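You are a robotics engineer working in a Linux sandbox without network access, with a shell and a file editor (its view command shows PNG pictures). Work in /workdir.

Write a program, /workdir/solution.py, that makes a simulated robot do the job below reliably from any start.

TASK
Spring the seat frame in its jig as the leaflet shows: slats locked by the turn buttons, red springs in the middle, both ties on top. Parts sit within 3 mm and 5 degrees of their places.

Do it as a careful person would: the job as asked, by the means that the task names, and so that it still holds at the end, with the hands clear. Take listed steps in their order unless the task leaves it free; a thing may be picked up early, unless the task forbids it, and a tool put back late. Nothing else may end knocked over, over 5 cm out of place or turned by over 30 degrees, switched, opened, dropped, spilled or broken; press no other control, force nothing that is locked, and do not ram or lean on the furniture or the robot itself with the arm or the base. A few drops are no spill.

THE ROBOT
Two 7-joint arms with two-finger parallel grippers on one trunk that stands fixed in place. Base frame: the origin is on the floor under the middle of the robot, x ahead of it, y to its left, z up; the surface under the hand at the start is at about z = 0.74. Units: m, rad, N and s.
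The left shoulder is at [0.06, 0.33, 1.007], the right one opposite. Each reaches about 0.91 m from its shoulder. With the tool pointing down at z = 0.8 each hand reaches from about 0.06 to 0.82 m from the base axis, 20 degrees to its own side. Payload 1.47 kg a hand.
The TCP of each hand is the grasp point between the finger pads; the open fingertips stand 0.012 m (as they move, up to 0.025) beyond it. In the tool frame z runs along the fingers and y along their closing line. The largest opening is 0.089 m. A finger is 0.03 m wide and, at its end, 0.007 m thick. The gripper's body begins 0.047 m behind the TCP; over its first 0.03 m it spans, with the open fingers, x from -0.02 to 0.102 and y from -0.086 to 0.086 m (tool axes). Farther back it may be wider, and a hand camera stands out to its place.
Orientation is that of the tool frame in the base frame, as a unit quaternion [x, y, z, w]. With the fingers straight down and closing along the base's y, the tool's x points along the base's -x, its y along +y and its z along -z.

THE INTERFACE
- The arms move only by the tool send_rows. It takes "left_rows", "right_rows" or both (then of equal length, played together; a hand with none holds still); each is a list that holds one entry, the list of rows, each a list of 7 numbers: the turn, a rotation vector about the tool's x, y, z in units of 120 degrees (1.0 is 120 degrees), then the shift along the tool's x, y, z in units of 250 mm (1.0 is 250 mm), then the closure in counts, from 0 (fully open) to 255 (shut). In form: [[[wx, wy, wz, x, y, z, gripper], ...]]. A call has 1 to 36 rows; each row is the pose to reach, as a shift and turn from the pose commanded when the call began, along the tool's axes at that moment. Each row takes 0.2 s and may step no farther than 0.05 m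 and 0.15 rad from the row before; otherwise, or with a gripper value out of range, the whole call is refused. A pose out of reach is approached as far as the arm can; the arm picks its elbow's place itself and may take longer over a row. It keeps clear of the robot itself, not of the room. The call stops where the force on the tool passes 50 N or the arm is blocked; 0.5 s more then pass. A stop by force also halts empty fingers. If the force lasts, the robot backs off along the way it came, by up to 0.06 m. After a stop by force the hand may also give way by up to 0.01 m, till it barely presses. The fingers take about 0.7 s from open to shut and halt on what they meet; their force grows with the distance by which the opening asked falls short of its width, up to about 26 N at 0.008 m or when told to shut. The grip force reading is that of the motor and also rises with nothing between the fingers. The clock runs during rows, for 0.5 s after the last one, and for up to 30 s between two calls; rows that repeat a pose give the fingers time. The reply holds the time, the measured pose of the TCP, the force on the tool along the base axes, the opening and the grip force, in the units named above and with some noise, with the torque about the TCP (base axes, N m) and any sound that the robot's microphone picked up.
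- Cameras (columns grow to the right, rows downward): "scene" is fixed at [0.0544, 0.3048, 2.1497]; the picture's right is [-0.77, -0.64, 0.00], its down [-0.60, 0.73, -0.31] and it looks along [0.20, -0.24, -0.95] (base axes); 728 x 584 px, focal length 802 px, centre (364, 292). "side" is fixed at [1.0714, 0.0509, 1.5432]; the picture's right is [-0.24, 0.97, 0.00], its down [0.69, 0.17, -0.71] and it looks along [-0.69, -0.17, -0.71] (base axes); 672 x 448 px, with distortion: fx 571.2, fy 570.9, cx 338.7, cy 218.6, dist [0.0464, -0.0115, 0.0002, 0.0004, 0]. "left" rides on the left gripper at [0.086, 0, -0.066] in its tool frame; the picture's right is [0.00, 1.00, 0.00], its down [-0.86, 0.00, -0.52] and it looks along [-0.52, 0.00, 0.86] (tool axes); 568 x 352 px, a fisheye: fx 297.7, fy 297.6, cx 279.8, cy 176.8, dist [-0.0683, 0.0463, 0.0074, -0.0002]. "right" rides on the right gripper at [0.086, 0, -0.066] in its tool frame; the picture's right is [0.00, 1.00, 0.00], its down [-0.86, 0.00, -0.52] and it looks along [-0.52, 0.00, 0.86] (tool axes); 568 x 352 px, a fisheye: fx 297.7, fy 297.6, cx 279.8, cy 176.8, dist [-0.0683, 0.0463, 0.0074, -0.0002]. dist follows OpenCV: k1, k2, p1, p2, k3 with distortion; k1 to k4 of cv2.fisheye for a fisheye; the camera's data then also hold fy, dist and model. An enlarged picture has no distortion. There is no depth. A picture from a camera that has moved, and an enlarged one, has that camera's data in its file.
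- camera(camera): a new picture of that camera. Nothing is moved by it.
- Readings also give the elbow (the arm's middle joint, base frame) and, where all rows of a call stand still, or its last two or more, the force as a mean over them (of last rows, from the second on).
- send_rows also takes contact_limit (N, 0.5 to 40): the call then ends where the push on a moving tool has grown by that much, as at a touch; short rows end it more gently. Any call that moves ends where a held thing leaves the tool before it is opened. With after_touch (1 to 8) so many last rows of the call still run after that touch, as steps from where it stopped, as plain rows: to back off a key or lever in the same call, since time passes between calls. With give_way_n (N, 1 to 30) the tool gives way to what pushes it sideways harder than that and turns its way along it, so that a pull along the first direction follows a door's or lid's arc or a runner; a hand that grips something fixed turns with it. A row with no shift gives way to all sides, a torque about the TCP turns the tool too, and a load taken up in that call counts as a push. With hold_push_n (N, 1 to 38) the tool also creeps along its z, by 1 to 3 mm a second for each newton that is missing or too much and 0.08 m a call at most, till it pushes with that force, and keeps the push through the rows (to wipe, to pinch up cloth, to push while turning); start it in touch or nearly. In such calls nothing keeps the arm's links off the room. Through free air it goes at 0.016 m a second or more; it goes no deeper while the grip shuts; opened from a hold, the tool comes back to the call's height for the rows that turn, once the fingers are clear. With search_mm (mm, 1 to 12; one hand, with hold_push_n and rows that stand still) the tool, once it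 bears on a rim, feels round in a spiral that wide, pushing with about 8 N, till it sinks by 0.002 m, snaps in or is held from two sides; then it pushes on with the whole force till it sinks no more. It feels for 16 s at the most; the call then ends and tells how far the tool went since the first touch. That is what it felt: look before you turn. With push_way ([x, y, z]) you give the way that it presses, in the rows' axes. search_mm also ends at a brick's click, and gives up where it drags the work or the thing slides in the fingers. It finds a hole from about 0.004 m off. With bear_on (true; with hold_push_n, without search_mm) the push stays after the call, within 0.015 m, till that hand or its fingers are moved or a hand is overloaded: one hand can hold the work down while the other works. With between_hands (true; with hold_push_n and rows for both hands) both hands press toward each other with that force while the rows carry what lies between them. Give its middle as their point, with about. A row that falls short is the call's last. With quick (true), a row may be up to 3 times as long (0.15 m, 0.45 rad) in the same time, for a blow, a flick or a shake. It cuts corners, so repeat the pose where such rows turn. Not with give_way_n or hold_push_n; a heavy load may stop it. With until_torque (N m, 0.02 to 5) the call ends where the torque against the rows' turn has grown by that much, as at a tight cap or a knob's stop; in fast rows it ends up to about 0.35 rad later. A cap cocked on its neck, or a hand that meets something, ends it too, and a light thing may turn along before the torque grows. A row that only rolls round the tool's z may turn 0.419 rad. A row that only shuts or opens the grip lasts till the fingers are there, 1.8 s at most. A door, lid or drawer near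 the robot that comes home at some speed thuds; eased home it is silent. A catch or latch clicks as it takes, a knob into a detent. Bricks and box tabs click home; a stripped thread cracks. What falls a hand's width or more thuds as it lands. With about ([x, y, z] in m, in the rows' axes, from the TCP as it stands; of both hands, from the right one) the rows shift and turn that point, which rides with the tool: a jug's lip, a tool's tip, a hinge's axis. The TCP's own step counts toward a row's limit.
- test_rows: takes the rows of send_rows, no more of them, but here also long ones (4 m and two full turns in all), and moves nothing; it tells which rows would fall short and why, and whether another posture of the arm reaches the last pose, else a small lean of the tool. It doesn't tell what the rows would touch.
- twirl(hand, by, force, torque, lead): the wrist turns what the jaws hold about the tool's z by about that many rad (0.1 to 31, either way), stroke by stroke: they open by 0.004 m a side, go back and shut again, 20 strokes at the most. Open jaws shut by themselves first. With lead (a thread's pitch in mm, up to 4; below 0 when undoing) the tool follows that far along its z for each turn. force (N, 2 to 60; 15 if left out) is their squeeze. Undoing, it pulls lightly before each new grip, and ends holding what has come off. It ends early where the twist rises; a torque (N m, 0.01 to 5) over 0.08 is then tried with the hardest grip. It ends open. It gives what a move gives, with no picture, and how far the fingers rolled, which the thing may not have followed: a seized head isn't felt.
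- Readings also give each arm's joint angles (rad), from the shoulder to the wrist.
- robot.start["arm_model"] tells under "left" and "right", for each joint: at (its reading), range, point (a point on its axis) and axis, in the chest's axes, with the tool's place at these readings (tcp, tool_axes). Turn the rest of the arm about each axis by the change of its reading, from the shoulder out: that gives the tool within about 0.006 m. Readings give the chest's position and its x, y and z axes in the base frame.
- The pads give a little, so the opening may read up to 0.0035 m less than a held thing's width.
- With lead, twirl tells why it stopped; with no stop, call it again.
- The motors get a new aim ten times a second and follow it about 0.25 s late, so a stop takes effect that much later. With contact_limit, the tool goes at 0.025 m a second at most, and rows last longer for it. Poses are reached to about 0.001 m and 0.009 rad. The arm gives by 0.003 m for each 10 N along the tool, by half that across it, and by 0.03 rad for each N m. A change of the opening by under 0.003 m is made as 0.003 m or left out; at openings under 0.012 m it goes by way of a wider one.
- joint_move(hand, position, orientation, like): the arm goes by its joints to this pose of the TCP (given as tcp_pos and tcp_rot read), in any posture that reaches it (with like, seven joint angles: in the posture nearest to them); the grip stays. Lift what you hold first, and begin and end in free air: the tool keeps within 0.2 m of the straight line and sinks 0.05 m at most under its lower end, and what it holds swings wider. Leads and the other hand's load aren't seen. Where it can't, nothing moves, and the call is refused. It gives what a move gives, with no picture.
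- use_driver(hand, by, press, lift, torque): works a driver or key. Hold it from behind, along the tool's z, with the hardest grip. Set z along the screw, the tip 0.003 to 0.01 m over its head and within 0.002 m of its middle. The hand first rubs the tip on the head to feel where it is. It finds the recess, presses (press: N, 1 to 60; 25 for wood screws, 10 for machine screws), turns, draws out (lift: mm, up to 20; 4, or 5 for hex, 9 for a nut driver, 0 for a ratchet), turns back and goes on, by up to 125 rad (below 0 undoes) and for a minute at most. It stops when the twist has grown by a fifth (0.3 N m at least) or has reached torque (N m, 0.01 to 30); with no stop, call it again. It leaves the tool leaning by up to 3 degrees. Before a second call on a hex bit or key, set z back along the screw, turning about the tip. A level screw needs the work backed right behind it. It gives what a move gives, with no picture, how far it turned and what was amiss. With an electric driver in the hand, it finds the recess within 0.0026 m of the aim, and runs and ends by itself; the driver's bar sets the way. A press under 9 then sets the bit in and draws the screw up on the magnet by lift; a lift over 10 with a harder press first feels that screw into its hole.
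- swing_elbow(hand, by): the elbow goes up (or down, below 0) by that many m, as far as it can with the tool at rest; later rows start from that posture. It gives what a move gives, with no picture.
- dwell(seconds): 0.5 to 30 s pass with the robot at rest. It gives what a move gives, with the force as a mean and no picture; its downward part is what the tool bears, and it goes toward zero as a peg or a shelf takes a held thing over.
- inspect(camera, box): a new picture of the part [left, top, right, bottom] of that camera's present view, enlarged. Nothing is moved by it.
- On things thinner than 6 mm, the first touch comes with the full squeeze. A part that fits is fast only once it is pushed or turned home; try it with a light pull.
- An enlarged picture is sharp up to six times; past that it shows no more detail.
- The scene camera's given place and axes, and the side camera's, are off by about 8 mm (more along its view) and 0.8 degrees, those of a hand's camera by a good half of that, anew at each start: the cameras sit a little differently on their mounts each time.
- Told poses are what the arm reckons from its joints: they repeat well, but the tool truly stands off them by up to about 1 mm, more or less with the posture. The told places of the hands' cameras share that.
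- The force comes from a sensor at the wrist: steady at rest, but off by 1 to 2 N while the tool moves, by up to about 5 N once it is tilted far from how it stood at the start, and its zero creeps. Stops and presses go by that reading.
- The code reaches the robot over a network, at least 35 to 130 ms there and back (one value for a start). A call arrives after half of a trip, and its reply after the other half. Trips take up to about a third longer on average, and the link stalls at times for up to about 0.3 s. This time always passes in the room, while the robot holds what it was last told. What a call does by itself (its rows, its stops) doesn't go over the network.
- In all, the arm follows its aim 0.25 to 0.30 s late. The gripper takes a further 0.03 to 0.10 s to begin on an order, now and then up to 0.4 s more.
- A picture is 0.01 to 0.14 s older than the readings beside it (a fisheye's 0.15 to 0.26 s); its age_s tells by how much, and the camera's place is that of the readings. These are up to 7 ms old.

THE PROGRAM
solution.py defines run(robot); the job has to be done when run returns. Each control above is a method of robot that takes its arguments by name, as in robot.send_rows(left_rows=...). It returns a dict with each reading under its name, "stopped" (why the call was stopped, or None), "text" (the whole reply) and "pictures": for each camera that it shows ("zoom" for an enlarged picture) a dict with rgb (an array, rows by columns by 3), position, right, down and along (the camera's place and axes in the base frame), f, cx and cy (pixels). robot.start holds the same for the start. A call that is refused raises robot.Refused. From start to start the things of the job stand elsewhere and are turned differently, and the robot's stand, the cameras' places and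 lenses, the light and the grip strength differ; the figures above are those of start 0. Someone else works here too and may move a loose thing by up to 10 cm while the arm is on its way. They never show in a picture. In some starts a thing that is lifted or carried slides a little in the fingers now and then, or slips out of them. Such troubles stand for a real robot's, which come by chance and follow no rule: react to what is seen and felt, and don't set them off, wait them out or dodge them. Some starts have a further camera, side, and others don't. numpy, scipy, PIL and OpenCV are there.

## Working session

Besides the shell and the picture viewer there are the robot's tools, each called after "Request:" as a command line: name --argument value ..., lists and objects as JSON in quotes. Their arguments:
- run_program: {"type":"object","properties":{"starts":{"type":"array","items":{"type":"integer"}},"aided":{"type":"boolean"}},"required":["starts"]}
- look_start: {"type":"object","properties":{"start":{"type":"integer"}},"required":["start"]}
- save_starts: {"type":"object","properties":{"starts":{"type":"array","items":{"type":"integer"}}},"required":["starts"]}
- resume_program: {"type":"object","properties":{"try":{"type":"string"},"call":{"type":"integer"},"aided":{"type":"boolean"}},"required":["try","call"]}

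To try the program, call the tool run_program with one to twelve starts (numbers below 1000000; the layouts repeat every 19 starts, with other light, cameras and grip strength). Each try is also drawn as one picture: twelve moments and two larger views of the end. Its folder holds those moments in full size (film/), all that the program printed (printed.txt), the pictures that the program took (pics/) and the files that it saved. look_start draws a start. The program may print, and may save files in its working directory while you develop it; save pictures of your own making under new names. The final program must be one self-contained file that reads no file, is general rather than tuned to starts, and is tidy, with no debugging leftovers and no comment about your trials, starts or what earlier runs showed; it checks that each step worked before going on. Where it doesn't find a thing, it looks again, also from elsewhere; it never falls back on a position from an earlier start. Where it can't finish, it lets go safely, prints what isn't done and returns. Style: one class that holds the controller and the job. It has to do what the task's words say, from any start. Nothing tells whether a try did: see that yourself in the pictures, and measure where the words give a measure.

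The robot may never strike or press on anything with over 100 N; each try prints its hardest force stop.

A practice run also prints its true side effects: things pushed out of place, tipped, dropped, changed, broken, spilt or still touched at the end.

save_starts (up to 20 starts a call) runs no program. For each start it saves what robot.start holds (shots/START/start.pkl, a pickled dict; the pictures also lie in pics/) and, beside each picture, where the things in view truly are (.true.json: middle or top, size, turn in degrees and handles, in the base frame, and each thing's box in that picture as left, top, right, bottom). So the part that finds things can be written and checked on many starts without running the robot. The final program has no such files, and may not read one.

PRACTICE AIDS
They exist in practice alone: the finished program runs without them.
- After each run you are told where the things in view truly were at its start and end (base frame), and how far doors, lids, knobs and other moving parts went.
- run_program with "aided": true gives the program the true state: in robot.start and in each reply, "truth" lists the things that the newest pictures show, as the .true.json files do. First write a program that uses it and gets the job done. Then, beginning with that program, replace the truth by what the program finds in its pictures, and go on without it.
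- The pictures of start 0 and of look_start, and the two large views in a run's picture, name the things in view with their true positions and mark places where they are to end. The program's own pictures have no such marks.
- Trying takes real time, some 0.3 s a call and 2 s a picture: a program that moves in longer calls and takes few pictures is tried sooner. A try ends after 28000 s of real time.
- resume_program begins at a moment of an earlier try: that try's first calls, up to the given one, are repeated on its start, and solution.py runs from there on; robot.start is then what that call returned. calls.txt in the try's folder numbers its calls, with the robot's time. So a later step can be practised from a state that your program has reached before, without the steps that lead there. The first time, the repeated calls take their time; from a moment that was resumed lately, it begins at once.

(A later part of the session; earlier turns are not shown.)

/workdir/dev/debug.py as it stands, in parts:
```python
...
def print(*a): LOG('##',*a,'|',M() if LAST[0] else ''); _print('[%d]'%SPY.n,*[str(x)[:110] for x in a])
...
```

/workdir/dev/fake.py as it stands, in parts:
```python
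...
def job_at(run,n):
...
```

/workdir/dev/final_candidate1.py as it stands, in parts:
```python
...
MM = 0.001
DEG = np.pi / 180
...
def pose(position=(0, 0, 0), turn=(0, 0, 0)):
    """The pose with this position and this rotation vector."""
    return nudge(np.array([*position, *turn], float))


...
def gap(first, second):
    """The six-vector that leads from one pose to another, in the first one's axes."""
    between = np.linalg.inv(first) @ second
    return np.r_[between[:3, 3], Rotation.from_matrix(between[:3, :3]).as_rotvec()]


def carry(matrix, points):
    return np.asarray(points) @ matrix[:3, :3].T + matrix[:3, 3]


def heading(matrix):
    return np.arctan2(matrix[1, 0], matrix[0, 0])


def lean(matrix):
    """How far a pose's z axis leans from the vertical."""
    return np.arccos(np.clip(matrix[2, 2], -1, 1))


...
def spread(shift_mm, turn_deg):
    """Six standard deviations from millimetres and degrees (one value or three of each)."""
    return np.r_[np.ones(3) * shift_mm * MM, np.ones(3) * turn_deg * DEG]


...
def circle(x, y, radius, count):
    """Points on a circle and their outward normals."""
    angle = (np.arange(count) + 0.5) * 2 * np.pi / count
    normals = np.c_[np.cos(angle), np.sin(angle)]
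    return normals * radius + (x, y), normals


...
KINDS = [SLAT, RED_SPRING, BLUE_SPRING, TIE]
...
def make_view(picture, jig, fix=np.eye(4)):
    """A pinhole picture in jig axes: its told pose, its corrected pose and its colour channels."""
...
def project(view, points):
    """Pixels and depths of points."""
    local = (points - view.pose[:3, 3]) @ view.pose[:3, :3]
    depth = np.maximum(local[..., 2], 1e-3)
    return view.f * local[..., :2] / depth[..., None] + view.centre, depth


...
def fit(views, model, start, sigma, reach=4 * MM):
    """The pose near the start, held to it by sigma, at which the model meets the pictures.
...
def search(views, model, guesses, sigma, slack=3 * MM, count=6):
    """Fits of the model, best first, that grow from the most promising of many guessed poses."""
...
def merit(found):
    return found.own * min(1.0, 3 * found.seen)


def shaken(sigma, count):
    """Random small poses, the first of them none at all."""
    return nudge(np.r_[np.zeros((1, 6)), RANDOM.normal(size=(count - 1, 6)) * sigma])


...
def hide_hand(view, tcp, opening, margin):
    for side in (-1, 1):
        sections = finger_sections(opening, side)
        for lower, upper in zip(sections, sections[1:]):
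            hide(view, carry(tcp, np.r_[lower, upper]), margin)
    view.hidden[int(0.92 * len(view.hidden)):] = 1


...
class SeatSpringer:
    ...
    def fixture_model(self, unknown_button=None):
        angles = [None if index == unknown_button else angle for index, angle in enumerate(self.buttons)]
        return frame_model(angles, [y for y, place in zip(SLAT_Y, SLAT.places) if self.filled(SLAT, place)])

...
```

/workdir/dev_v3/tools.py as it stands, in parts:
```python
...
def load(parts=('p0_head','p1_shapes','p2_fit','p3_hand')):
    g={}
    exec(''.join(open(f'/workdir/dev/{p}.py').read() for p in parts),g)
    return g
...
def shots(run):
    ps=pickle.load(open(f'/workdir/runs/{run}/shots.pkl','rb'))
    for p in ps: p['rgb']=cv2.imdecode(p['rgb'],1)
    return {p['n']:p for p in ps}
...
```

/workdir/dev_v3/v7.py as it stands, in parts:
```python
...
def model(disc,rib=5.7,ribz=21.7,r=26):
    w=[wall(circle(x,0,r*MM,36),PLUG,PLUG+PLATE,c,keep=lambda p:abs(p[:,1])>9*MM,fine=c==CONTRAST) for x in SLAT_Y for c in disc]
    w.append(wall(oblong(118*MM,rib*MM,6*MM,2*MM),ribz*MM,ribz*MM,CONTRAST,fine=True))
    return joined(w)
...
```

```bash
cd /workdir && ls runs | tail -15 && cat dev/t_boss.py dev/fake.py dev/pic.py dev/ev.sh && cat runs/036_start47/log.txt | cut -c1-170 | sed -n 1,400p | grep -n "locate\|##\|released\|load\|frame\|cal " | sed -n 1,140p
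```

```text
033_start35
033_start37
034_start22
035_start38
035_start39
035_start40
035_start41
035_start42
035_start43
035_start44
035_start45
035_start46
035_start47
036_start41
036_start47
import sys; sys.path.insert(0,'/workdir/dev')
from fake import *
import glob
BOSSES=joined([wall(circle(x,0,BOSS_RADIUS,32),PLATE,7.2*MM,DARK) for x in (-BOSS_X,BOSS_X)])
for run in ['026_start16','026_start10','026_start3','026_start18','025_start13','025_start17']:
    S=pickle.load(open(f'/workdir/runs/{run}/shots.pkl','rb'))
    L=open(f'/workdir/runs/{run}/log.txt').read().split('\n')
    byn={p['n']:p for p in S}; cur=None; out=[]
    for l in L:
        if 'PICK' in l: cur='slat' in l
        if cur and ' locate (' in l:
            n=int(l[1:].split()[0]); p=dict(byn[n]); p['rgb']=cv2.imdecode(p['rgb'],1)
            v=make_view(p,p['jig'],p['mount']); h=p['cam']; r=p['reading']
            tcp=np.linalg.inv(p['jig'])@pose(r[h+'_tcp_pos'],Rotation.from_quat(r[h+'_tcp_rot']).as_rotvec())
            hide_hand(v,tcp,r[h+'_grip_width'],6)
            a=l.split('locate (')[1].split(')')[0].replace('y','').replace('t','').split(); a=[float(x) for x in a]
            g=flat(a[0]*MM,a[1]*MM,a[2]*MM,a[3]*DEG)
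            f=search([v],SLAT.model,g@shaken(spread(2,(8,4,1)),3000),SLAT.sigma,3*MM,3)[0]
            b=fit([v],BOSSES,f.pose,spread(0.5,0.5),1.2*MM)
            out.append('%d:%.2f/%.2f(%.1f)'%(n,merit(f),b.match,b.seen))
    print(run,' '.join(out))
    w=[(p['load'] and p['load'][0],p['reading'][p['cam']+'_contact_force'][2]) for p in S if p['cam']!='scene']
    print({k:round(np.median([z for a,z in w if a==k]),2) for k in set(a for a,_ in w)})
import sys; sys.path.insert(0,'/workdir/dev')
from tools import *
g=load(('p0_head','p1_shapes','p2_fit','p3_hand','p4_job')); globals().update({k:v for k,v in g.items() if k not in('load',)})
def job_at(run,n):
    S=pickle.load(open(f'/workdir/runs/{run}/shots.pkl','rb')); p=min((p for p in S if p['n']>=n),key=lambda p:p['n'])
    j=SeatSpringer(Record(start=p['reading'])); K={k.name:k for k in KINDS}
    for q in S:
        if q['n']<=n+8 or q['cam'] not in j.mount: j.jig[q['cam']]=q['jig']; j.mount[q['cam']]=q['mount']
    for h in SIDE:
        if h not in j.mount: j.jig[h]=j.jig['scene']
    j.parts=[new_part(K[k],m) for k,m in p['parts']]; j.buttons=p['buttons']; return j
import sys,pickle,cv2,numpy as np
# pic.py RUN n n n ... [RUN n ...]
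ims=[];S=None
for a in sys.argv[1:]:
    if '_' in a: S={p['n']:p for p in pickle.load(open(f'/workdir/runs/{a}/shots.pkl','rb'))}; continue
    n=min(S,key=lambda k:abs(k-int(a))); im=cv2.imdecode(S[n]['rgb'],1)[:,:,::-1]
    im=cv2.resize(im,(560,int(560*im.shape[0]/im.shape[1]))); c=np.zeros((560,560,3),np.uint8); c[:im.shape[0]]=im[:560]
    cv2.putText(c,f"{n} {S[n]['cam']}",(5,22),0,0.7,(0,255,255),2); ims.append(c)
w=3 if len(ims)>4 or len(ims)==3 else 2
while len(ims)%w: ims.append(ims[0]*0)
cv2.imwrite('/workdir/v/a.png',np.vstack([np.hstack(ims[i:i+w]) for i in range(0,len(ims),w)]))
#!/bin/sh
# ev.sh RUN FROM TO
awk -v a=$2 -v b=$3 '{n=substr($1,2)+0} n>=a && n<=b' /workdir/runs/$1/log.txt | grep -v "  frame\|settle" | sed -E 's/survey ([a-z ]+) missing (\[[^]]*\]).*/survey \2/; s/ j7.*//; s/ [0-9]+s\]/]/; s/ \| .*//; s/ moved \[[^]]*\]//; s/ F \[.*//; s/ spring//' | cut -c1-125
1:[4 7s] frame (525.1 -97.9 778.1 y-0.2 t0.4) 0.94 0.93 seen 0.82
2:[16 29s] cal left [0.2 -1.1 1.8 -1.7 -2.2 0.4] (514.7 -82.9 782.2 y-0.3 t0.0) 0.95 0.94 seen 0.66
3:[31 60s] cal right [-0.9 -5.1 -1.7 -0.7 0.4 -0.7] (513.9 -80.9 782.0 y0.1 t0.0) 0.95 0.95 seen 0.62
6:[41 103s]   locate (-170.9 114.6 -24.3 y90.1 t0.4) moved [-0.2 1.0 -0.3 -3.0 -0.2 2.8] 0.98 0.98 seen 0.98
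10:[48 117s]   load True moved [-0.2 0.6 0.2 -0.2 1.5 -0.0] 0.89 0.89 seen 0.59
11:[48 117s]   frame [0.1 -0.2 -0.3 -0.8 0.5 0.9]
14:[55 127s]   frame [0.2 0.1 0.4 -0.7 0.7 1.3]
15:[55 127s]   locate (-0.1 92.5 -1.0 y180.0 t0.3) moved [-0.1 0.1 -0.2 4.5 -1.1 -0.1] 0.95 0.94 seen 0.97
16:[55 127s]   released (-0.2 92.4 -1.3 y179.9 t0.3)
18:[60 141s]   locate (-170.0 -114.1 -22.4 y90.0 t0.2) moved [1.0 0.3 -0.7 0.2 4.9 1.0] 0.98 0.98 seen 0.99
22:[66 155s]   load True moved [1.0 -0.1 -0.3 -0.3 -0.8 0.2] 0.87 0.83 seen 0.56
23:[66 155s]   frame [-0.1 0.4 0.3 -0.4 0.3 0.3]
26:[72 163s]   frame [-0.1 0.3 0.2 -0.6 0.3 0.3]
27:[72 163s]   locate (0.4 31.5 -0.5 y-179.8 t0.1) moved [0.4 0.5 -0.2 0.2 -3.0 1.7] 0.95 0.95 seen 0.97
28:[72 163s]   released (0.5 31.2 -0.8 y-179.9 t0.0)
30:[75 168s]   locate (-5.8 -224.6 -22.6 y0.1 t0.0) moved [-1.0 0.4 -1.7 6.3 -5.2 2.7] 0.97 0.97 seen 1.00
34:[81 179s]   load True moved [-0.1 0.4 -0.2 0.2 -0.8 2.6] 0.88 0.87 seen 0.54
35:[81 179s]   frame [-0.4 0.8 0.1 -0.7 0.2 1.1]
38:[87 188s]   frame [0.1 0.7 0.3 -0.6 0.1 0.4]
39:[87 188s]   locate (0.2 -30.2 -0.6 y0.1 t0.2) moved [0.5 -0.2 -0.2 4.9 0.0 0.5] 0.94 0.94 seen 0.96
40:[87 188s]   released (0.1 -30.9 -0.9 y0.1 t0.2)
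42:[90 193s]   locate (-5.9 -304.5 -22.7 y-179.9 t0.1) moved [1.1 -0.6 -2.6 -13.1 7.3 4.0] 0.97 0.96 seen 1.00
46:[96 204s]   load True moved [-0.2 0.0 0.0 0.5 1.7 2.0] 0.88 0.86 seen 0.52
47:[96 204s]   frame [-0.4 0.4 -0.1 -0.4 0.2 0.3]
50:[102 213s]   frame [-0.4 0.3 -0.2 -0.5 0.3 1.0]
51:[102 213s]   locate (0.2 -92.7 -0.7 y179.6 t0.2) moved [-0.3 0.1 -0.3 5.7 -0.8 -1.0] 0.96 0.96 seen 0.96
52:[102 213s]   released (0.5 -93.0 -0.6 y179.6 t0.1)
55:[111 230s]   frame [0.4 -0.5 -0.1 -0.5 0.3 -0.6]
59:[119 245s]   frame [-0.2 -1.0 -0.5 -1.0 0.4 -0.2]
62:[122 251s]   frame [-0.1 -0.8 -0.2 -0.9 0.5 -2.4]
66:[130 266s]   frame [0.2 -1.0 -0.4 -1.4 0.5 -0.1]
69:[136 282s]   frame [0.4 -0.5 0.1 -0.4 0.2 -0.4]
73:[147 301s]   frame [-0.1 -1.4 -0.2 -0.4 0.6 -2.6]
76:[150 306s]   frame [0.1 -1.1 0.2 0.1 0.3 -4.7]
80:[160 324s]   frame [-0.6 -1.2 0.3 -0.3 0.3 -3.8]
84:[169 338s]   locate (34.2 228.1 3.4 y74.4 t0.3) moved [2.1 2.8 -3.6 12.2 3.2 163.3] 0.74 0.74 seen 1.00
88:[175 352s]   load True moved [-0.5 -1.0 -0.3 8.2 3.7 8.4] 0.79 0.77 seen 0.90
89:[175 352s]   frame [0.3 -0.3 -0.2 -1.1 0.4 -1.0]
92:[182 362s]   frame [0.0 0.3 -0.2 -1.3 0.3 -1.3]
93:[182 362s]   locate (42.3 -28.7 35.0 y73.7 t0.3) moved [2.3 0.4 -6.0 5.0 -7.1 63.3] 0.72 0.72 seen 1.00
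94:[182 362s]   released (42.3 -28.9 35.1 y73.8 t0.4)
95:[182 362s] ## Setback: a red spring did not stay in its place | 0.72 0.72 seen 1.00
98:[191 380s]   locate (42.2 -32.3 40.5 y72.4 t0.3) moved [-3.3 -0.8 5.4 -10.3 6.0 -23.8] 0.75 0.75 seen 1.00
99:[191 380s]   frame [-0.7 -0.8 0.3 -0.6 0.3 -2.9]
102:[196 392s]   locate (-38.0 225.5 5.5 y33.3 t0.5) moved [-0.7 0.8 0.4 2.6 7.0 87.1] 0.77 0.76 seen 1.00
106:[202 406s]   load True moved [0.4 -0.5 0.5 8.5 3.5 -19.1] 0.83 0.82 seen 0.90
107:[202 406s]   frame [-0.3 -1.0 0.3 -1.8 0.6 -4.5]
110:[212 419s]   frame [-0.7 -0.9 0.2 -1.8 0.7 -4.6]
111:[212 419s]   locate (-42.8 -31.7 40.2 y28.0 t0.3) moved [-0.4 0.4 -0.4 0.8 2.5 -3.2] 0.74 0.73 seen 1.00
112:[212 419s]   released (-42.1 -31.0 39.9 y28.3 t0.2)
114:[215 424s]   locate (95.8 310.9 7.2 y114.4 t0.5) moved [0.6 -0.0 1.4 2.6 -2.4 53.7] 0.76 0.76 seen 1.00
118:[221 439s]   load True moved [-1.0 -0.1 0.5 13.0 16.3 -9.7] 0.80 0.78 seen 0.90
119:[221 439s]   frame [-0.8 -0.9 0.7 -1.8 0.9 -4.3]
122:[228 449s]   frame [-0.7 -0.9 1.0 -2.4 1.3 -4.2]
123:[228 449s]   locate (42.3 29.7 41.3 y173.4 t0.4) moved [-0.6 0.1 0.3 7.9 -3.0 73.2] 0.74 0.73 seen 1.00
124:[228 449s]   released (42.8 30.6 40.5 y173.7 t0.2)
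126:[231 454s]   locate (-151.9 308.9 4.4 y-8.5 t0.6) moved [-2.2 -0.5 -3.5 -2.2 10.6 -168.3] 0.77 0.76 seen 1.00
130:[237 468s]   load True moved [0.7 0.6 -0.3 -12.0 -2.4 37.4] 0.74 0.39 seen 0.91
131:[237 468s]   frame [-0.9 -1.3 -0.6 -3.0 0.9 -2.5]
134:[243 477s]   frame [-1.4 -1.3 -0.4 -3.1 1.2 -2.5]
135:[243 477s]   locate (-43.1 29.6 39.6 y-8.5 t0.5) moved [-0.3 0.3 -0.3 -6.3 2.9 -15.0] 0.77 0.76 seen 1.00
136:[243 477s]   released (-41.9 30.7 40.0 y-8.4 t0.3)
139:[252 492s]   locate (-109.6 225.9 6.8 y-91.8 t0.2) moved [-1.0 0.5 -1.4 -3.8 -1.3 -242.7] 0.79 0.77 seen 1.00
143:[259 508s]   load True moved [-0.8 -0.2 1.1 -2.0 27.6 35.2] 0.72 0.71 seen 0.92
144:[259 508s]   frame [-0.3 -0.8 0.2 -0.5 0.3 -3.5]
147:[266 518s]   frame [-0.7 -1.0 0.3 -0.6 0.2 -3.5]
148:[266 518s]   locate (41.1 -94.4 40.4 y-141.7 t0.1) moved [0.3 -0.2 -0.6 0.2 1.2 106.3] 0.75 0.75 seen 1.00
149:[266 518s]   released (42.2 -93.3 40.1 y-141.5 t0.1)
151:[271 530s]   locate (107.0 228.5 2.4 y-169.5 t0.5) moved [1.3 -3.4 -2.1 -6.8 -14.7 -138.4] 0.80 0.79 seen 1.00
155:[278 546s]   load True moved [-0.2 0.1 -0.0 -2.4 -1.6 14.9] 0.85 0.83 seen 0.90
156:[278 546s]   frame [-1.0 -1.1 -0.1 -2.7 1.0 -3.0]
159:[285 556s]   frame [-1.0 -1.1 -0.1 -2.7 1.0 -3.0]
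160:[285 556s]   locate (-42.2 -91.5 35.0 y-108.7 t0.6) moved [-2.8 -0.2 -5.6 -14.9 4.1 7.3] 0.77 0.76 seen 1.00
161:[285 556s]   released (-41.0 -90.6 34.8 y-108.5 t0.6)
162:[285 556s] ## Setback: a blue spring did not stay in its place | 0.77 0.76 seen 1.00
166:[294 571s]   locate (12.1 312.1 3.8 y155.3 t0.5) moved [2.6 -0.6 -1.5 3.1 -13.8 128.8] 0.80 0.80 seen 1.00
170:[300 585s]   load True moved [-0.4 -1.0 0.1 -11.4 -10.0 -46.1] 0.81 0.78 seen 0.90
171:[300 585s]   frame [-1.1 0.2 -0.5 -3.0 0.9 1.8]
174:[307 595s]   frame [-1.2 0.4 -0.4 -3.0 0.8 2.9]
175:[307 595s]   locate (40.8 93.7 35.7 y99.7 t0.6) moved [0.4 0.1 -4.0 11.2 -4.1 40.2] 0.73 0.73 seen 1.00
176:[307 595s]   released (42.2 93.0 36.4 y99.5 t0.6)
177:[307 595s] ## Setback: a blue spring did not stay in its place | 0.73 0.73 seen 1.00
180:[316 611s]   locate (41.0 90.6 40.1 y98.2 t0.4) moved [-2.2 1.5 3.7 -6.2 13.7 -23.9] 0.82 0.82 seen 1.00
181:[316 611s]   frame [-1.1 -1.0 0.6 -2.8 1.0 -3.1]
184:[319 616s]   locate (-69.2 309.5 5.0 y-52.8 t0.6) moved [-0.3 -1.2 -0.1 -10.3 5.6 -180.7] 0.78 0.78 seen 1.00
189:[324 628s] ## Setback: a blue spring slipped out of the fingers | 0.78 0.78 seen 1.00
192:[331 633s] ## Setback: the right arm can't come in aslant | 0.88 0.88 seen 1.00
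195:[342 648s]   locate (-69.2 283.7 -5.4 y-122.5 t89.6) moved [-3.7 -1.2 0.4 -0.1 8.1 -15.1] 0.90 0.90 seen 1.00
199:[348 663s]   load True moved [-0.5 -1.1 -0.1 2.8 -1.8 -31.1] 0.94 0.93 seen 0.89
203:[362 686s]   locate (-52.1 270.8 4.5 y-48.5 t0.4) moved [-1.7 -0.2 -1.9 -6.7 4.6 -99.5] 0.78 0.78 seen 1.00
208:[367 698s] ## Setback: a blue spring slipped out of the fingers | 0.78 0.78 seen 1.00
211:[376 711s]   locate (-53.8 230.3 5.0 y-18.0 t0.5) moved [-1.1 -0.3 0.6 -2.0 5.4 -31.6] 0.80 0.79 seen 1.00
215:[382 724s]   load True moved [-0.1 -0.6 0.6 4.6 4.6 -19.6] 0.87 0.86 seen 0.91
216:[382 724s]   frame [-1.2 -1.1 -0.2 -3.3 1.1 -0.6]
219:[389 734s]   frame [-1.7 -1.1 -0.3 -3.1 1.0 -1.8]
220:[389 734s]   locate (-43.3 92.3 39.3 y37.6 t0.5) moved [-0.3 0.4 -1.0 4.0 6.9 -20.3] 0.83 0.82 seen 1.00
221:[389 734s]   released (-41.8 93.2 39.9 y37.7 t0.3)
224:[398 747s]   locate (-17.4 397.7 -34.4 y0.2 t0.7) moved [-2.5 1.9 -1.2 2.0 20.3 5.7] 0.87 0.86 seen 0.77
228:[405 762s]   load True moved [0.3 0.5 -0.3 -1.3 0.5 -0.2] 0.99 0.65 seen 0.40
229:[405 762s]   frame [-1.3 -0.9 -0.1 -3.1 1.0 -1.2]
232:[412 772s]   frame [-1.5 -0.5 -0.4 -3.1 1.0 0.8]
233:[412 772s]   locate (41.0 0.7 63.2 y-89.9 t0.6) moved [-1.0 0.1 -5.4 -9.7 9.1 1.8] 0.98 0.97 seen 0.78
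234:[412 772s]   released (42.5 1.0 63.6 y-90.0 t0.7)
235:[412 772s] ## Setback: a tie did not stay in its place | 0.98 0.97 seen 0.78
239:[436 829s]   locate (41.7 -2.6 68.2 y89.9 t0.2) moved [0.1 0.3 2.8 -34.5 6.2 -6.1] 0.96 0.95 seen 0.79
240:[436 829s]   frame [-0.2 -1.2 0.5 -0.6 0.2 -4.0]
243:[439 835s]   locate (-28.5 -457.3 -36.6 y1.5 t19.6) moved [-2.3 -3.6 -5.5 41.0 -63.1 61.4] 0.91 0.91 seen 0.84
247:[446 852s]   load True moved [1.1 0.9 0.0 -0.4 0.6 2.5] 0.99 0.56 seen 0.39
248:[446 852s]   frame [-0.2 -1.1 0.3 -0.4 0.1 -2.9]
251:[456 865s]   frame [-0.7 -1.2 0.3 -0.4 0.2 -2.5]
252:[456 865s]   locate (-43.1 -0.5 68.2 y90.1 t0.5) moved [-0.2 0.7 -1.1 -10.9 2.2 0.4] 0.93 0.92 seen 0.78
253:[456 865s]   released (-42.5 0.5 67.9 y90.2 t0.5)
255:[462 872s] ## The seat frame is sprung. | 0.93 0.92 seen 0.78
```

```bash
cd /workdir && cat > dev/t_low.py <<'EOF'
import sys; sys.path.insert(0,'/workdir/dev')
from fake import *
run=sys.argv[1]
S={p['n']:p for p in pickle.load(open(f'/workdir/runs/{run}/shots.pkl','rb'))}
def view_of(n):
    p=dict(S[n]); p['rgb']=cv2.imdecode(p['rgb'],1)
    v=make_view(p,p['jig'],p['mount']); h=p['cam']; r=p['reading']
    tcp=np.linalg.inv(p['jig'])@pose(r[h+'_tcp_pos'],Rotation.from_quat(r[h+'_tcp_rot']).as_rotvec())
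    hide_hand(v,tcp,r[h+'_grip_width'],6); return v,p,tcp
def P(m): return '(%.1f %.1f %.1f y%.1f t%.1f)'%(*(m[:3,3]*1e3),heading(m)/DEG,lean(m)/DEG)
K={k.name:k for k in KINDS}
if __name__=='__main__':
  for n in map(int,sys.argv[2:]):
    v,p,tcp=view_of(n)
    name,m=p['parts'][-1]; kind=K[name]
    print(n,p['cam'],name,'tcp',P(tcp),'cam',P(v.pose),'f %.1f'%v.f,'age',p.get('age_s'),'expected',P(m), 'told cam in tcp',np.round(gap(tcp,v.told)*1e3,1))
    for dz in (-8,-4,0,4):
        sight=m[:3,3]-v.pose[:3,3]; st=pose(sight/sight[2]*dz*MM)@m
        f=fit([v],kind.close_model,st,kind.sigma,2*MM)
        print('   ',dz,P(f.pose),'%.2f'%merit(f))
    j=job_at(run,n)
    for sg in (spread((1,1,0.6),(0.08,0.08,0.25)),spread(6,0.5)):
        f=search([v],j.fixture_model(),shaken(sg,3000),sg,3*MM,3)[0]
        print('    frame',P(f.pose),'%.2f seen %.2f'%(f.match,f.seen))
EOF
python3 dev/t_low.py 036_start47 182 212 228 243 266 285 307 389 412 456
```

```text
182 left red spring tcp (41.5 -29.9 130.6 y-0.5 t179.5) cam (128.0 -31.3 195.3 y-90.5 t149.3) f 346.1 age 0.179 expected (41.9 -31.0 41.0 y70.1 t0.3) told cam in tcp [  87.     0.7  -66.2 -425.6 -425.4 1526.8]
    -8 (35.3 -30.1 30.2 y79.5 t1.4) 0.25
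    -4 (38.7 -30.8 36.3 y87.5 t1.9) 0.17
    0 (42.7 -30.6 41.1 y79.3 t0.5) 0.16
    4 (45.0 -30.6 45.3 y71.8 t0.9) 0.18
    frame (-0.6 3.2 -3.0 y0.1 t0.1) 0.62 seen 0.59
    frame (-1.2 3.0 -4.8 y-0.1 t0.7) 0.85 seen 0.59
212 left red spring tcp (-42.8 -30.6 130.8 y-0.7 t179.3) cam (43.7 -32.0 195.3 y-90.7 t149.2) f 346.1 age 0.168 expected (-42.3 -31.8 40.6 y28.2 t0.3) told cam in tcp [  87.1    0.7  -66.  -426.1 -427.3 1525.8]
    -8 (-43.1 -31.6 39.5 y25.4 t0.2) 0.74
    -4 (-43.0 -31.7 39.8 y26.0 t0.3) 0.74
    0 (-42.9 -31.7 40.0 y26.8 t0.3) 0.73
    4 (-42.7 -31.6 40.3 y27.8 t0.2) 0.73
    frame (-1.2 -1.1 -0.4 y-0.2 t0.2) 0.74 seen 0.40
    frame (-0.1 -1.6 -0.1 y-0.7 t1.0) 0.76 seen 0.40
228 left red spring tcp (41.6 28.5 129.8 y59.8 t178.6) cam (86.9 100.8 195.1 y-30.2 t149.6) f 346.1 age 0.173 expected (41.8 29.9 41.1 y169.2 t0.1) told cam in tcp [  86.1    1.3  -66.3 -425.1 -425.7 1527.6]
    -8 (42.0 29.2 40.1 y170.8 t0.3) 0.73
    -4 (42.1 29.4 40.8 y177.1 t0.6) 0.70
    0 (42.2 29.6 41.1 y176.1 t0.5) 0.71
    4 (42.3 29.7 41.3 y176.3 t0.5) 0.71
    frame (-0.6 -0.6 1.6 y-0.2 t0.2) 0.73 seen 0.71
    frame (-0.6 -0.8 1.0 y-0.2 t0.6) 0.78 seen 0.71
243 left red spring tcp (-43.4 28.3 129.7 y60.2 t179.4) cam (0.4 101.7 194.7 y-29.8 t149.3) f 346.1 age 0.175 expected (-42.9 29.3 39.9 y-7.7 t0.1) told cam in tcp [  86.     0.9  -66.4 -425.2 -425.5 1527.6]
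    -8 (-43.4 29.4 39.0 y-8.5 t0.4) 0.73
    -4 (-43.3 29.6 39.3 y-8.2 t0.5) 0.76
    0 (-43.2 29.7 39.6 y-7.8 t0.5) 0.76
    4 (-43.1 29.8 39.9 y-7.1 t0.5) 0.75
    frame (-1.5 -1.3 -0.2 y-0.1 t0.2) 0.70 seen 0.71
    frame (-1.3 -1.4 -0.4 y-0.2 t0.6) 0.72 seen 0.71
266 right blue spring tcp (42.8 -93.7 129.8 y-59.8 t178.2) cam (90.0 -171.4 194.7 y-149.6 t148.8) f 346.1 age 0.203 expected (41.5 -94.4 40.9 y-147.8 t0.2) told cam in tcp [  85.7    1.2  -65.9 -427.2 -425.4 1526. ]
    -8 (40.9 -94.0 39.7 y-142.7 t0.2) 0.69
    -4 (41.0 -94.1 39.9 y-142.5 t0.2) 0.70
    0 (41.1 -94.3 40.2 y-142.1 t0.1) 0.72
    4 (41.2 -94.5 40.5 y-142.1 t0.1) 0.73
    frame (-0.8 -0.8 -0.3 y-0.1 t0.3) 0.59 seen 0.58
    frame (-0.8 -1.0 0.4 y-0.2 t0.1) 0.66 seen 0.58
285 left blue spring tcp (-43.9 -94.0 130.1 y60.0 t179.5) cam (-0.3 -19.5 194.2 y-29.9 t148.7) f 346.1 age 0.191 expected (-43.0 -94.2 40.6 y-109.1 t0.4) told cam in tcp [  86.2    0.9  -66.4 -425.4 -425.1 1526.5]
    -8 (-45.4 -97.9 33.8 y-121.0 t1.5) 0.19
    -4 (-44.7 -96.4 36.9 y-102.2 t0.9) 0.20
    0 (-43.2 -93.8 40.2 y-103.0 t2.2) 0.21
    4 (-42.6 -92.9 45.0 y-99.2 t0.1) 0.19
    frame (-1.4 3.4 -4.0 y-0.2 t0.2) 0.52 seen 0.43
    frame (-1.7 1.3 -3.9 y-0.6 t1.5) 0.50 seen 0.43
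307 left blue spring tcp (41.3 94.9 129.3 y-60.0 t179.2) cam (85.6 19.9 193.6 y-150.1 t149.0) f 346.1 age 0.183 expected (40.9 93.3 39.8 y97.4 t0.1) told cam in tcp [  87.4   -0.2  -66.  -427.4 -424.8 1529.2]
    -8 (40.5 94.0 35.2 y101.2 t0.7) 0.70
    -4 (40.7 93.8 35.6 y100.4 t0.7) 0.70
    0 (40.8 93.6 35.9 y100.9 t0.8) 0.73
    4 (41.2 93.0 37.5 y105.9 t0.8) 0.62
    frame (-0.2 0.6 -1.7 y0.4 t0.2) 0.58 seen 0.42
    frame (-1.5 2.3 -6.5 y-0.1 t0.7) 0.59 seen 0.42
389 left blue spring tcp (-43.9 92.6 129.6 y59.8 t179.7) cam (0.2 166.8 193.7 y-30.2 t148.8) f 346.1 age 0.197 expected (-42.9 92.2 40.3 y38.8 t0.4) told cam in tcp [  86.3    0.8  -66.2 -424.7 -427.2 1526. ]
    -8 (-43.5 91.9 38.6 y36.1 t0.3) 0.79
    -4 (-43.5 92.0 38.8 y37.8 t0.3) 0.80
    0 (-43.4 92.2 39.1 y38.3 t0.4) 0.81
    4 (-43.3 92.3 39.5 y39.1 t0.5) 0.79
    frame (-1.7 -0.3 1.0 y0.3 t0.2) 0.33 seen 0.68
    frame (-2.0 -1.1 0.0 y-0.1 t0.4) 0.50 seen 0.69
412 left tie tcp (40.1 -0.3 148.8 y-90.0 t179.6) cam (40.1 -86.9 213.4 y180.0 t149.1) f 346.1 age 0.187 expected (40.9 -0.3 68.7 y-90.0 t0.2) told cam in tcp [  87.1   -0.4  -66.2 -427.2 -425.5 1527.4]
    -8 (41.1 4.2 60.4 y-90.0 t0.6) 0.73
    -4 (41.0 0.7 63.2 y-89.9 t0.6) 0.98
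    0 (40.8 0.8 64.6 y-89.8 t2.0) 0.82
    4 (40.9 0.8 66.3 y-89.9 t2.5) 0.75
    frame (-1.2 -0.0 -1.5 y-0.3 t0.2) 0.39 seen 0.64
    frame (-1.1 2.2 -3.5 y-0.2 t0.1) 0.64 seen 0.65
456 right tie tcp (-41.3 -1.3 147.4 y89.9 t179.8) cam (-43.7 89.9 212.2 y0.1 t148.8) f 346.1 age 0.208 expected (-42.4 -0.4 69.3 y90.1 t0.2) told cam in tcp [  86.    -1.8  -66.  -427.4 -424.5 1527.3]
    -8 (-43.1 -0.6 68.1 y90.1 t0.2) 0.96
    -4 (-43.1 -0.6 68.2 y90.1 t0.5) 0.91
    0 (-43.1 -0.5 68.2 y90.1 t0.7) 0.90
    4 (-43.0 -0.6 68.3 y90.2 t1.0) 0.89
    frame (-0.8 -1.2 0.7 y-0.2 t0.2) 0.39 seen 0.66
    frame (-3.7 -9.3 -10.9 y0.1 t0.4) 0.46 seen 0.66
```

```bash
cd /workdir && ls runs/036_start47 runs/036_start47/pics | head -30; sed -n 170,186p runs/036_start47/calls.txt | cut -c1-260; grep -n "settle\|approach" runs/036_start47/log.txt | cut -c1-150 | sed -n 20,60p
```

```text
runs/036_start47:
calls.txt
film
film.png
log.txt
pics
printed.txt
shots.pkl
solution.py

runs/036_start47/pics:
000_left.json
000_left.png
000_right.json
000_right.png
000_scene.json
000_scene.png
000_side.json
000_side.png
004_scene.json
004_scene.png
005_zoom.json
005_zoom.png
009_zoom.json
009_zoom.png
012_zoom.json
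012_zoom.png
016_zoom.json
016_zoom.png
020_zoom.json
170 340.0 s send_rows
171 345.2 s send_rows
172 347.0 s send_rows
173 351.3 s send_rows
174 352.4 s dwell
175 352.4 s inspect
176 354.0 s send_rows
177 357.1 s send_rows
178 358.3 s send_rows
179 359.3 s send_rows
180 361.3 s send_rows
181 362.4 s dwell
182 362.4 s inspect
183 368.7 s send_rows
184 372.6 s joint_move
185 372.7 s inspect
186 372.8 s inspect
79:[154 313s]   approach False [-0.1 -0.8 0.3 -6.2 -1.7 -0.6] F [-0.1, -0.1, 0.1] j7 -2.543 str 0.581
85:[171 345s]   approach False [-0.4 0.1 -0.1 -1.1 1.0 -0.3] F [0.2, -0.1, 0.1] j7 0.822 str 0.533
90:[176 354s]   settle [0.2 -0.5 -0.4 -2.7 -0.4 -0.0]
91:[177 357s]   approach False [-0.2 0.9 0.4 -2.7 3.6 -0.0] F [-0.6, 1.5, 0.2] j7 1.035 str 0.675
103:[198 398s]   approach False [-0.6 -0.3 0.6 1.4 1.7 4.9] F [0.0, -0.1, 0.2] j7 0.047 str 0.466
108:[206 411s]   settle [0.2 0.3 0.0 0.3 4.7 2.0]
109:[207 414s]   approach False [-0.1 0.0 1.7 2.3 -3.3 -8.0] F [-0.2, 0.3, 3.0] j7 0.407 str 0.615
115:[217 431s]   approach False [0.2 -0.2 -0.4 -3.6 0.8 1.0] F [0.1, 0.0, 0.2] j7 -0.211 str 0.567
120:[222 440s]   settle [-0.3 0.4 0.1 3.0 2.4 -0.0]
121:[223 444s]   approach False [0.1 -0.4 1.7 1.5 -3.0 -2.7] F [-0.9, -0.4, 2.9] j7 1.267 str 0.644
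127:[233 460s]   approach False [-0.4 0.2 -0.0 -0.6 0.3 4.7] F [0.0, -0.2, 0.1] j7 0.794 str 0.334
132:[238 470s]   settle [-0.2 -0.0 0.1 -1.7 -4.4 -2.7]
133:[239 473s]   approach True [0.6 -0.3 2.0 -1.0 -1.7 7.2] F [-0.4, 0.0, 0.8] j7 1.265 str 0.578
140:[254 498s]   approach False [-0.6 0.3 0.3 5.3 0.9 1.3] F [0.0, 0.0, 0.2] j7 0.356 str 0.595
145:[260 510s]   settle [0.1 0.5 -0.1 -4.3 -5.0 0.1]
146:[261 513s]   approach False [-0.3 0.1 1.6 4.9 -1.0 -2.5] F [-0.7, -0.9, 3.1] j7 0.681 str 0.542
152:[273 537s]   approach False [-0.0 0.1 -0.1 -3.6 -1.0 -2.2] F [-0.1, 0.1, 0.0] j7 0.661 str 0.601
157:[279 548s]   settle [-0.2 0.1 0.1 0.5 -5.3 -1.8]
158:[280 551s]   approach False [-0.4 -0.2 0.2 4.7 -0.6 -1.7] F [-0.1, 1.0, 0.8] j7 2.194 str 0.662
167:[296 578s]   approach False [-0.5 -0.1 -0.1 4.5 1.3 -0.3] F [0.2, -0.4, 0.1] j7 0.419 str 0.489
172:[301 586s]   settle [0.3 -0.5 0.2 -3.6 0.9 -0.1]
173:[302 590s]   approach False [-0.3 -0.3 0.0 -3.6 0.9 -0.1] F [-0.3, -0.1, -0.3] j7 -0.082 str 0.602
185:[321 622s]   approach False [-0.1 -0.4 0.3 1.5 -1.4 -3.4] F [0.0, 0.2, 0.0] j7 0.637 str 0.411
196:[344 654s]   approach False [-0.1 -0.2 -0.0 3.3 2.8 -2.1] F [-0.9, -0.6, 0.1] j7 -1.97 str 0.704
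200:[350 668s]   approach False [0.7 -1.0 2.1 1.4 1.3 5.5] F [-0.9, -1.1, 3.2] j7 -1.396 str 0.657
204:[364 693s]   approach False [-0.4 0.6 -0.5 -1.1 1.6 -0.5] F [0.0, -0.2, 0.2] j7 0.045 str 0.437
212:[378 717s]   approach False [0.1 0.2 0.2 1.2 -4.5 -1.8] F [-0.1, 0.0, 0.2] j7 0.014 str 0.448
217:[383 725s]   settle [-0.4 0.1 -0.4 4.4 0.5 1.7]
218:[384 728s]   approach False [-0.2 -0.2 1.4 4.4 0.5 1.7] F [0.0, -0.1, 1.4] j7 1.145 str 0.533
225:[400 753s]   approach True [-0.5 -0.3 2.7 1.5 -2.5 -0.7] F [0.0, -0.4, 0.6] j7 0.321 str 0.445
230:[406 764s]   settle [-0.1 0.1 -0.3 -2.7 3.5 -2.2]
231:[407 767s]   approach False [0.5 0.1 0.5 -1.3 -0.7 0.7] F [0.1, 0.0, -0.4] j7 -0.532 str 0.660
244:[441 841s]   approach False [0.1 0.2 0.4 2.0 2.8 8.4] F [-0.8, 0.2, 2.3] j7 -1.23 str 0.531
249:[450 857s]   settle [0.4 0.1 -0.3 0.5 -4.4 -3.0]
250:[451 860s]   approach False [-0.6 -0.1 1.4 -3.8 5.5 4.0] F [-0.6, 0.1, 2.5] j7 -1.51 str 0.505
```

```bash
cd /workdir && cat > dev/t_still.py <<'EOF'
import sys; sys.path.insert(0,'/workdir/dev')
from fake import *
import glob,os
NOM=np.array([86,0,-66])
for run in sys.argv[1:]:
    S=pickle.load(open(f'/workdir/runs/{run}/shots.pkl','rb')); out={'left':[],'right':[]}
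    for p in S:
        h=p['cam']
        if h=='scene': continue
        r=p['reading']; tcp=pose(r[h+'_tcp_pos'],Rotation.from_quat(r[h+'_tcp_rot']).as_rotvec())
        d=carry(np.linalg.inv(tcp),np.array(p['position']))*1e3-NOM
        out[h].append((p['n'],np.linalg.norm(d)))
    print(run)
    for h in out: print('  ',h,' '.join('%d:%.1f'%a for a in out[h]))
EOF
python3 dev/t_still.py 036_start47 036_start41 034_start22
```

```text
036_start47
   left 7:1.2 10:1.4 13:1.3 16:0.9 41:1.1 48:1.2 55:1.3 111:1.4 119:1.3 122:1.5 130:1.3 169:1.1 175:1.5 182:1.3 196:1.2 202:0.9 212:1.3 215:1.5 221:0.9 228:1.3 231:0.9 237:1.0 243:0.9 271:1.1 278:0.7 285:1.0 294:1.1 300:1.5 307:1.4 316:0.8 319:0.9 362:1.5 376:1.2 382:0.7 389:0.8 398:1.3 405:1.1 412:1.2 425:1.1 428:1.1 431:1.3
   right 22:1.2 25:0.9 28:1.1 31:1.7 60:1.6 66:0.8 72:1.2 75:1.0 81:1.0 87:0.6 90:0.9 96:0.9 102:1.1 136:1.8 147:1.2 150:1.5 160:1.0 191:1.2 252:0.6 259:0.7 266:1.2 342:1.8 348:1.6 436:1.5 439:0.9 446:1.0 456:1.8
036_start41
   left 7:0.8 10:0.7 13:1.3 16:1.4 58:1.1 64:0.7 74:0.8 117:0.8 128:1.5 131:0.8 141:1.2 179:0.7 185:0.8 192:0.8 195:0.8 201:1.1 207:1.0 230:1.0 236:1.1 243:1.2 291:0.7 297:1.0 303:1.2 329:0.5 335:1.2 342:1.3 345:1.4 351:1.1 361:1.3 389:0.7 396:1.6 406:1.4
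   right 22:1.2 25:0.7 28:1.5 31:1.4 41:0.8 47:1.1 53:1.2 79:1.0 85:1.0 91:0.9 94:0.9 100:1.1 108:0.8 148:1.1 156:1.7 159:1.3 170:1.4 212:1.3 218:0.6 225:0.9 249:1.1 255:1.5 262:1.3 271:1.3 278:1.0 286:0.5 309:0.9 316:0.6 324:0.6 370:1.1 377:0.9 384:0.7
034_start22
   left 
   right 
```

```bash
cd /workdir && cat > dev/t_ov.py <<'EOF'
import sys; sys.path.insert(0,'/workdir/dev')
sys.argv=[sys.argv[0]]+sys.argv[1:]
from t_low import *
ims=[]
for n in map(int,sys.argv[2:]):
    v,p,tcp=view_of(n); j=job_at(run,n)
    im=np.ascontiguousarray(p['rgb'][:,:,::-1]).copy()
    print(n,im.shape,p['f'],p['cx'],p['cy'],np.round(p['position'],4),np.round(p['along'],4),np.round(p['right'],4),{k:v for k,v in p.items() if k in('age_s','fy','dist','model')})
    m=j.fixture_model()
    for q in project(v,m.top)[0]: cv2.circle(im,tuple(int(x+.5) for x in q),1,(0,255,0),-1)
    name,mm=p['parts'][-1]; k=K[name]
    pts=k.model.wire if k.round else k.close_model.top
    for q in project(v,carry(mm,pts))[0]: cv2.circle(im,tuple(int(x+.5) for x in q),1,(0,255,255),-1)
    cs=cv2.findContours(v.hidden,cv2.RETR_LIST,cv2.CHAIN_APPROX_NONE)[0]; cv2.drawContours(im,cs,-1,(255,0,255),1)
    ims.append(cv2.resize(im,None,fx=800/im.shape[1],fy=800/im.shape[1]))
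cv2.imwrite('/workdir/v/a.png',np.hstack(ims))
EOF
python3 dev/t_ov.py 036_start47 182 212; cat runs/036_start47/pics/182_zoom.json; cat runs/036_start47/pics/212_zoom.json
```

```text
182 (568, 568, 3) 346.1 274.7 285.6 [ 0.64 -0.11  0.98] [-0.51  0.   -0.86] [-0.01 -1.    0.  ] {'age_s': 0.179}
212 (568, 568, 3) 346.1 274.7 285.6 [ 0.56 -0.11  0.98] [-0.51  0.   -0.86] [-0.02 -1.    0.01] {'age_s': 0.168}cat: runs/036_start47/pics/182_zoom.json: No such file or directory
cat: runs/036_start47/pics/212_zoom.json: No such file or directory
```

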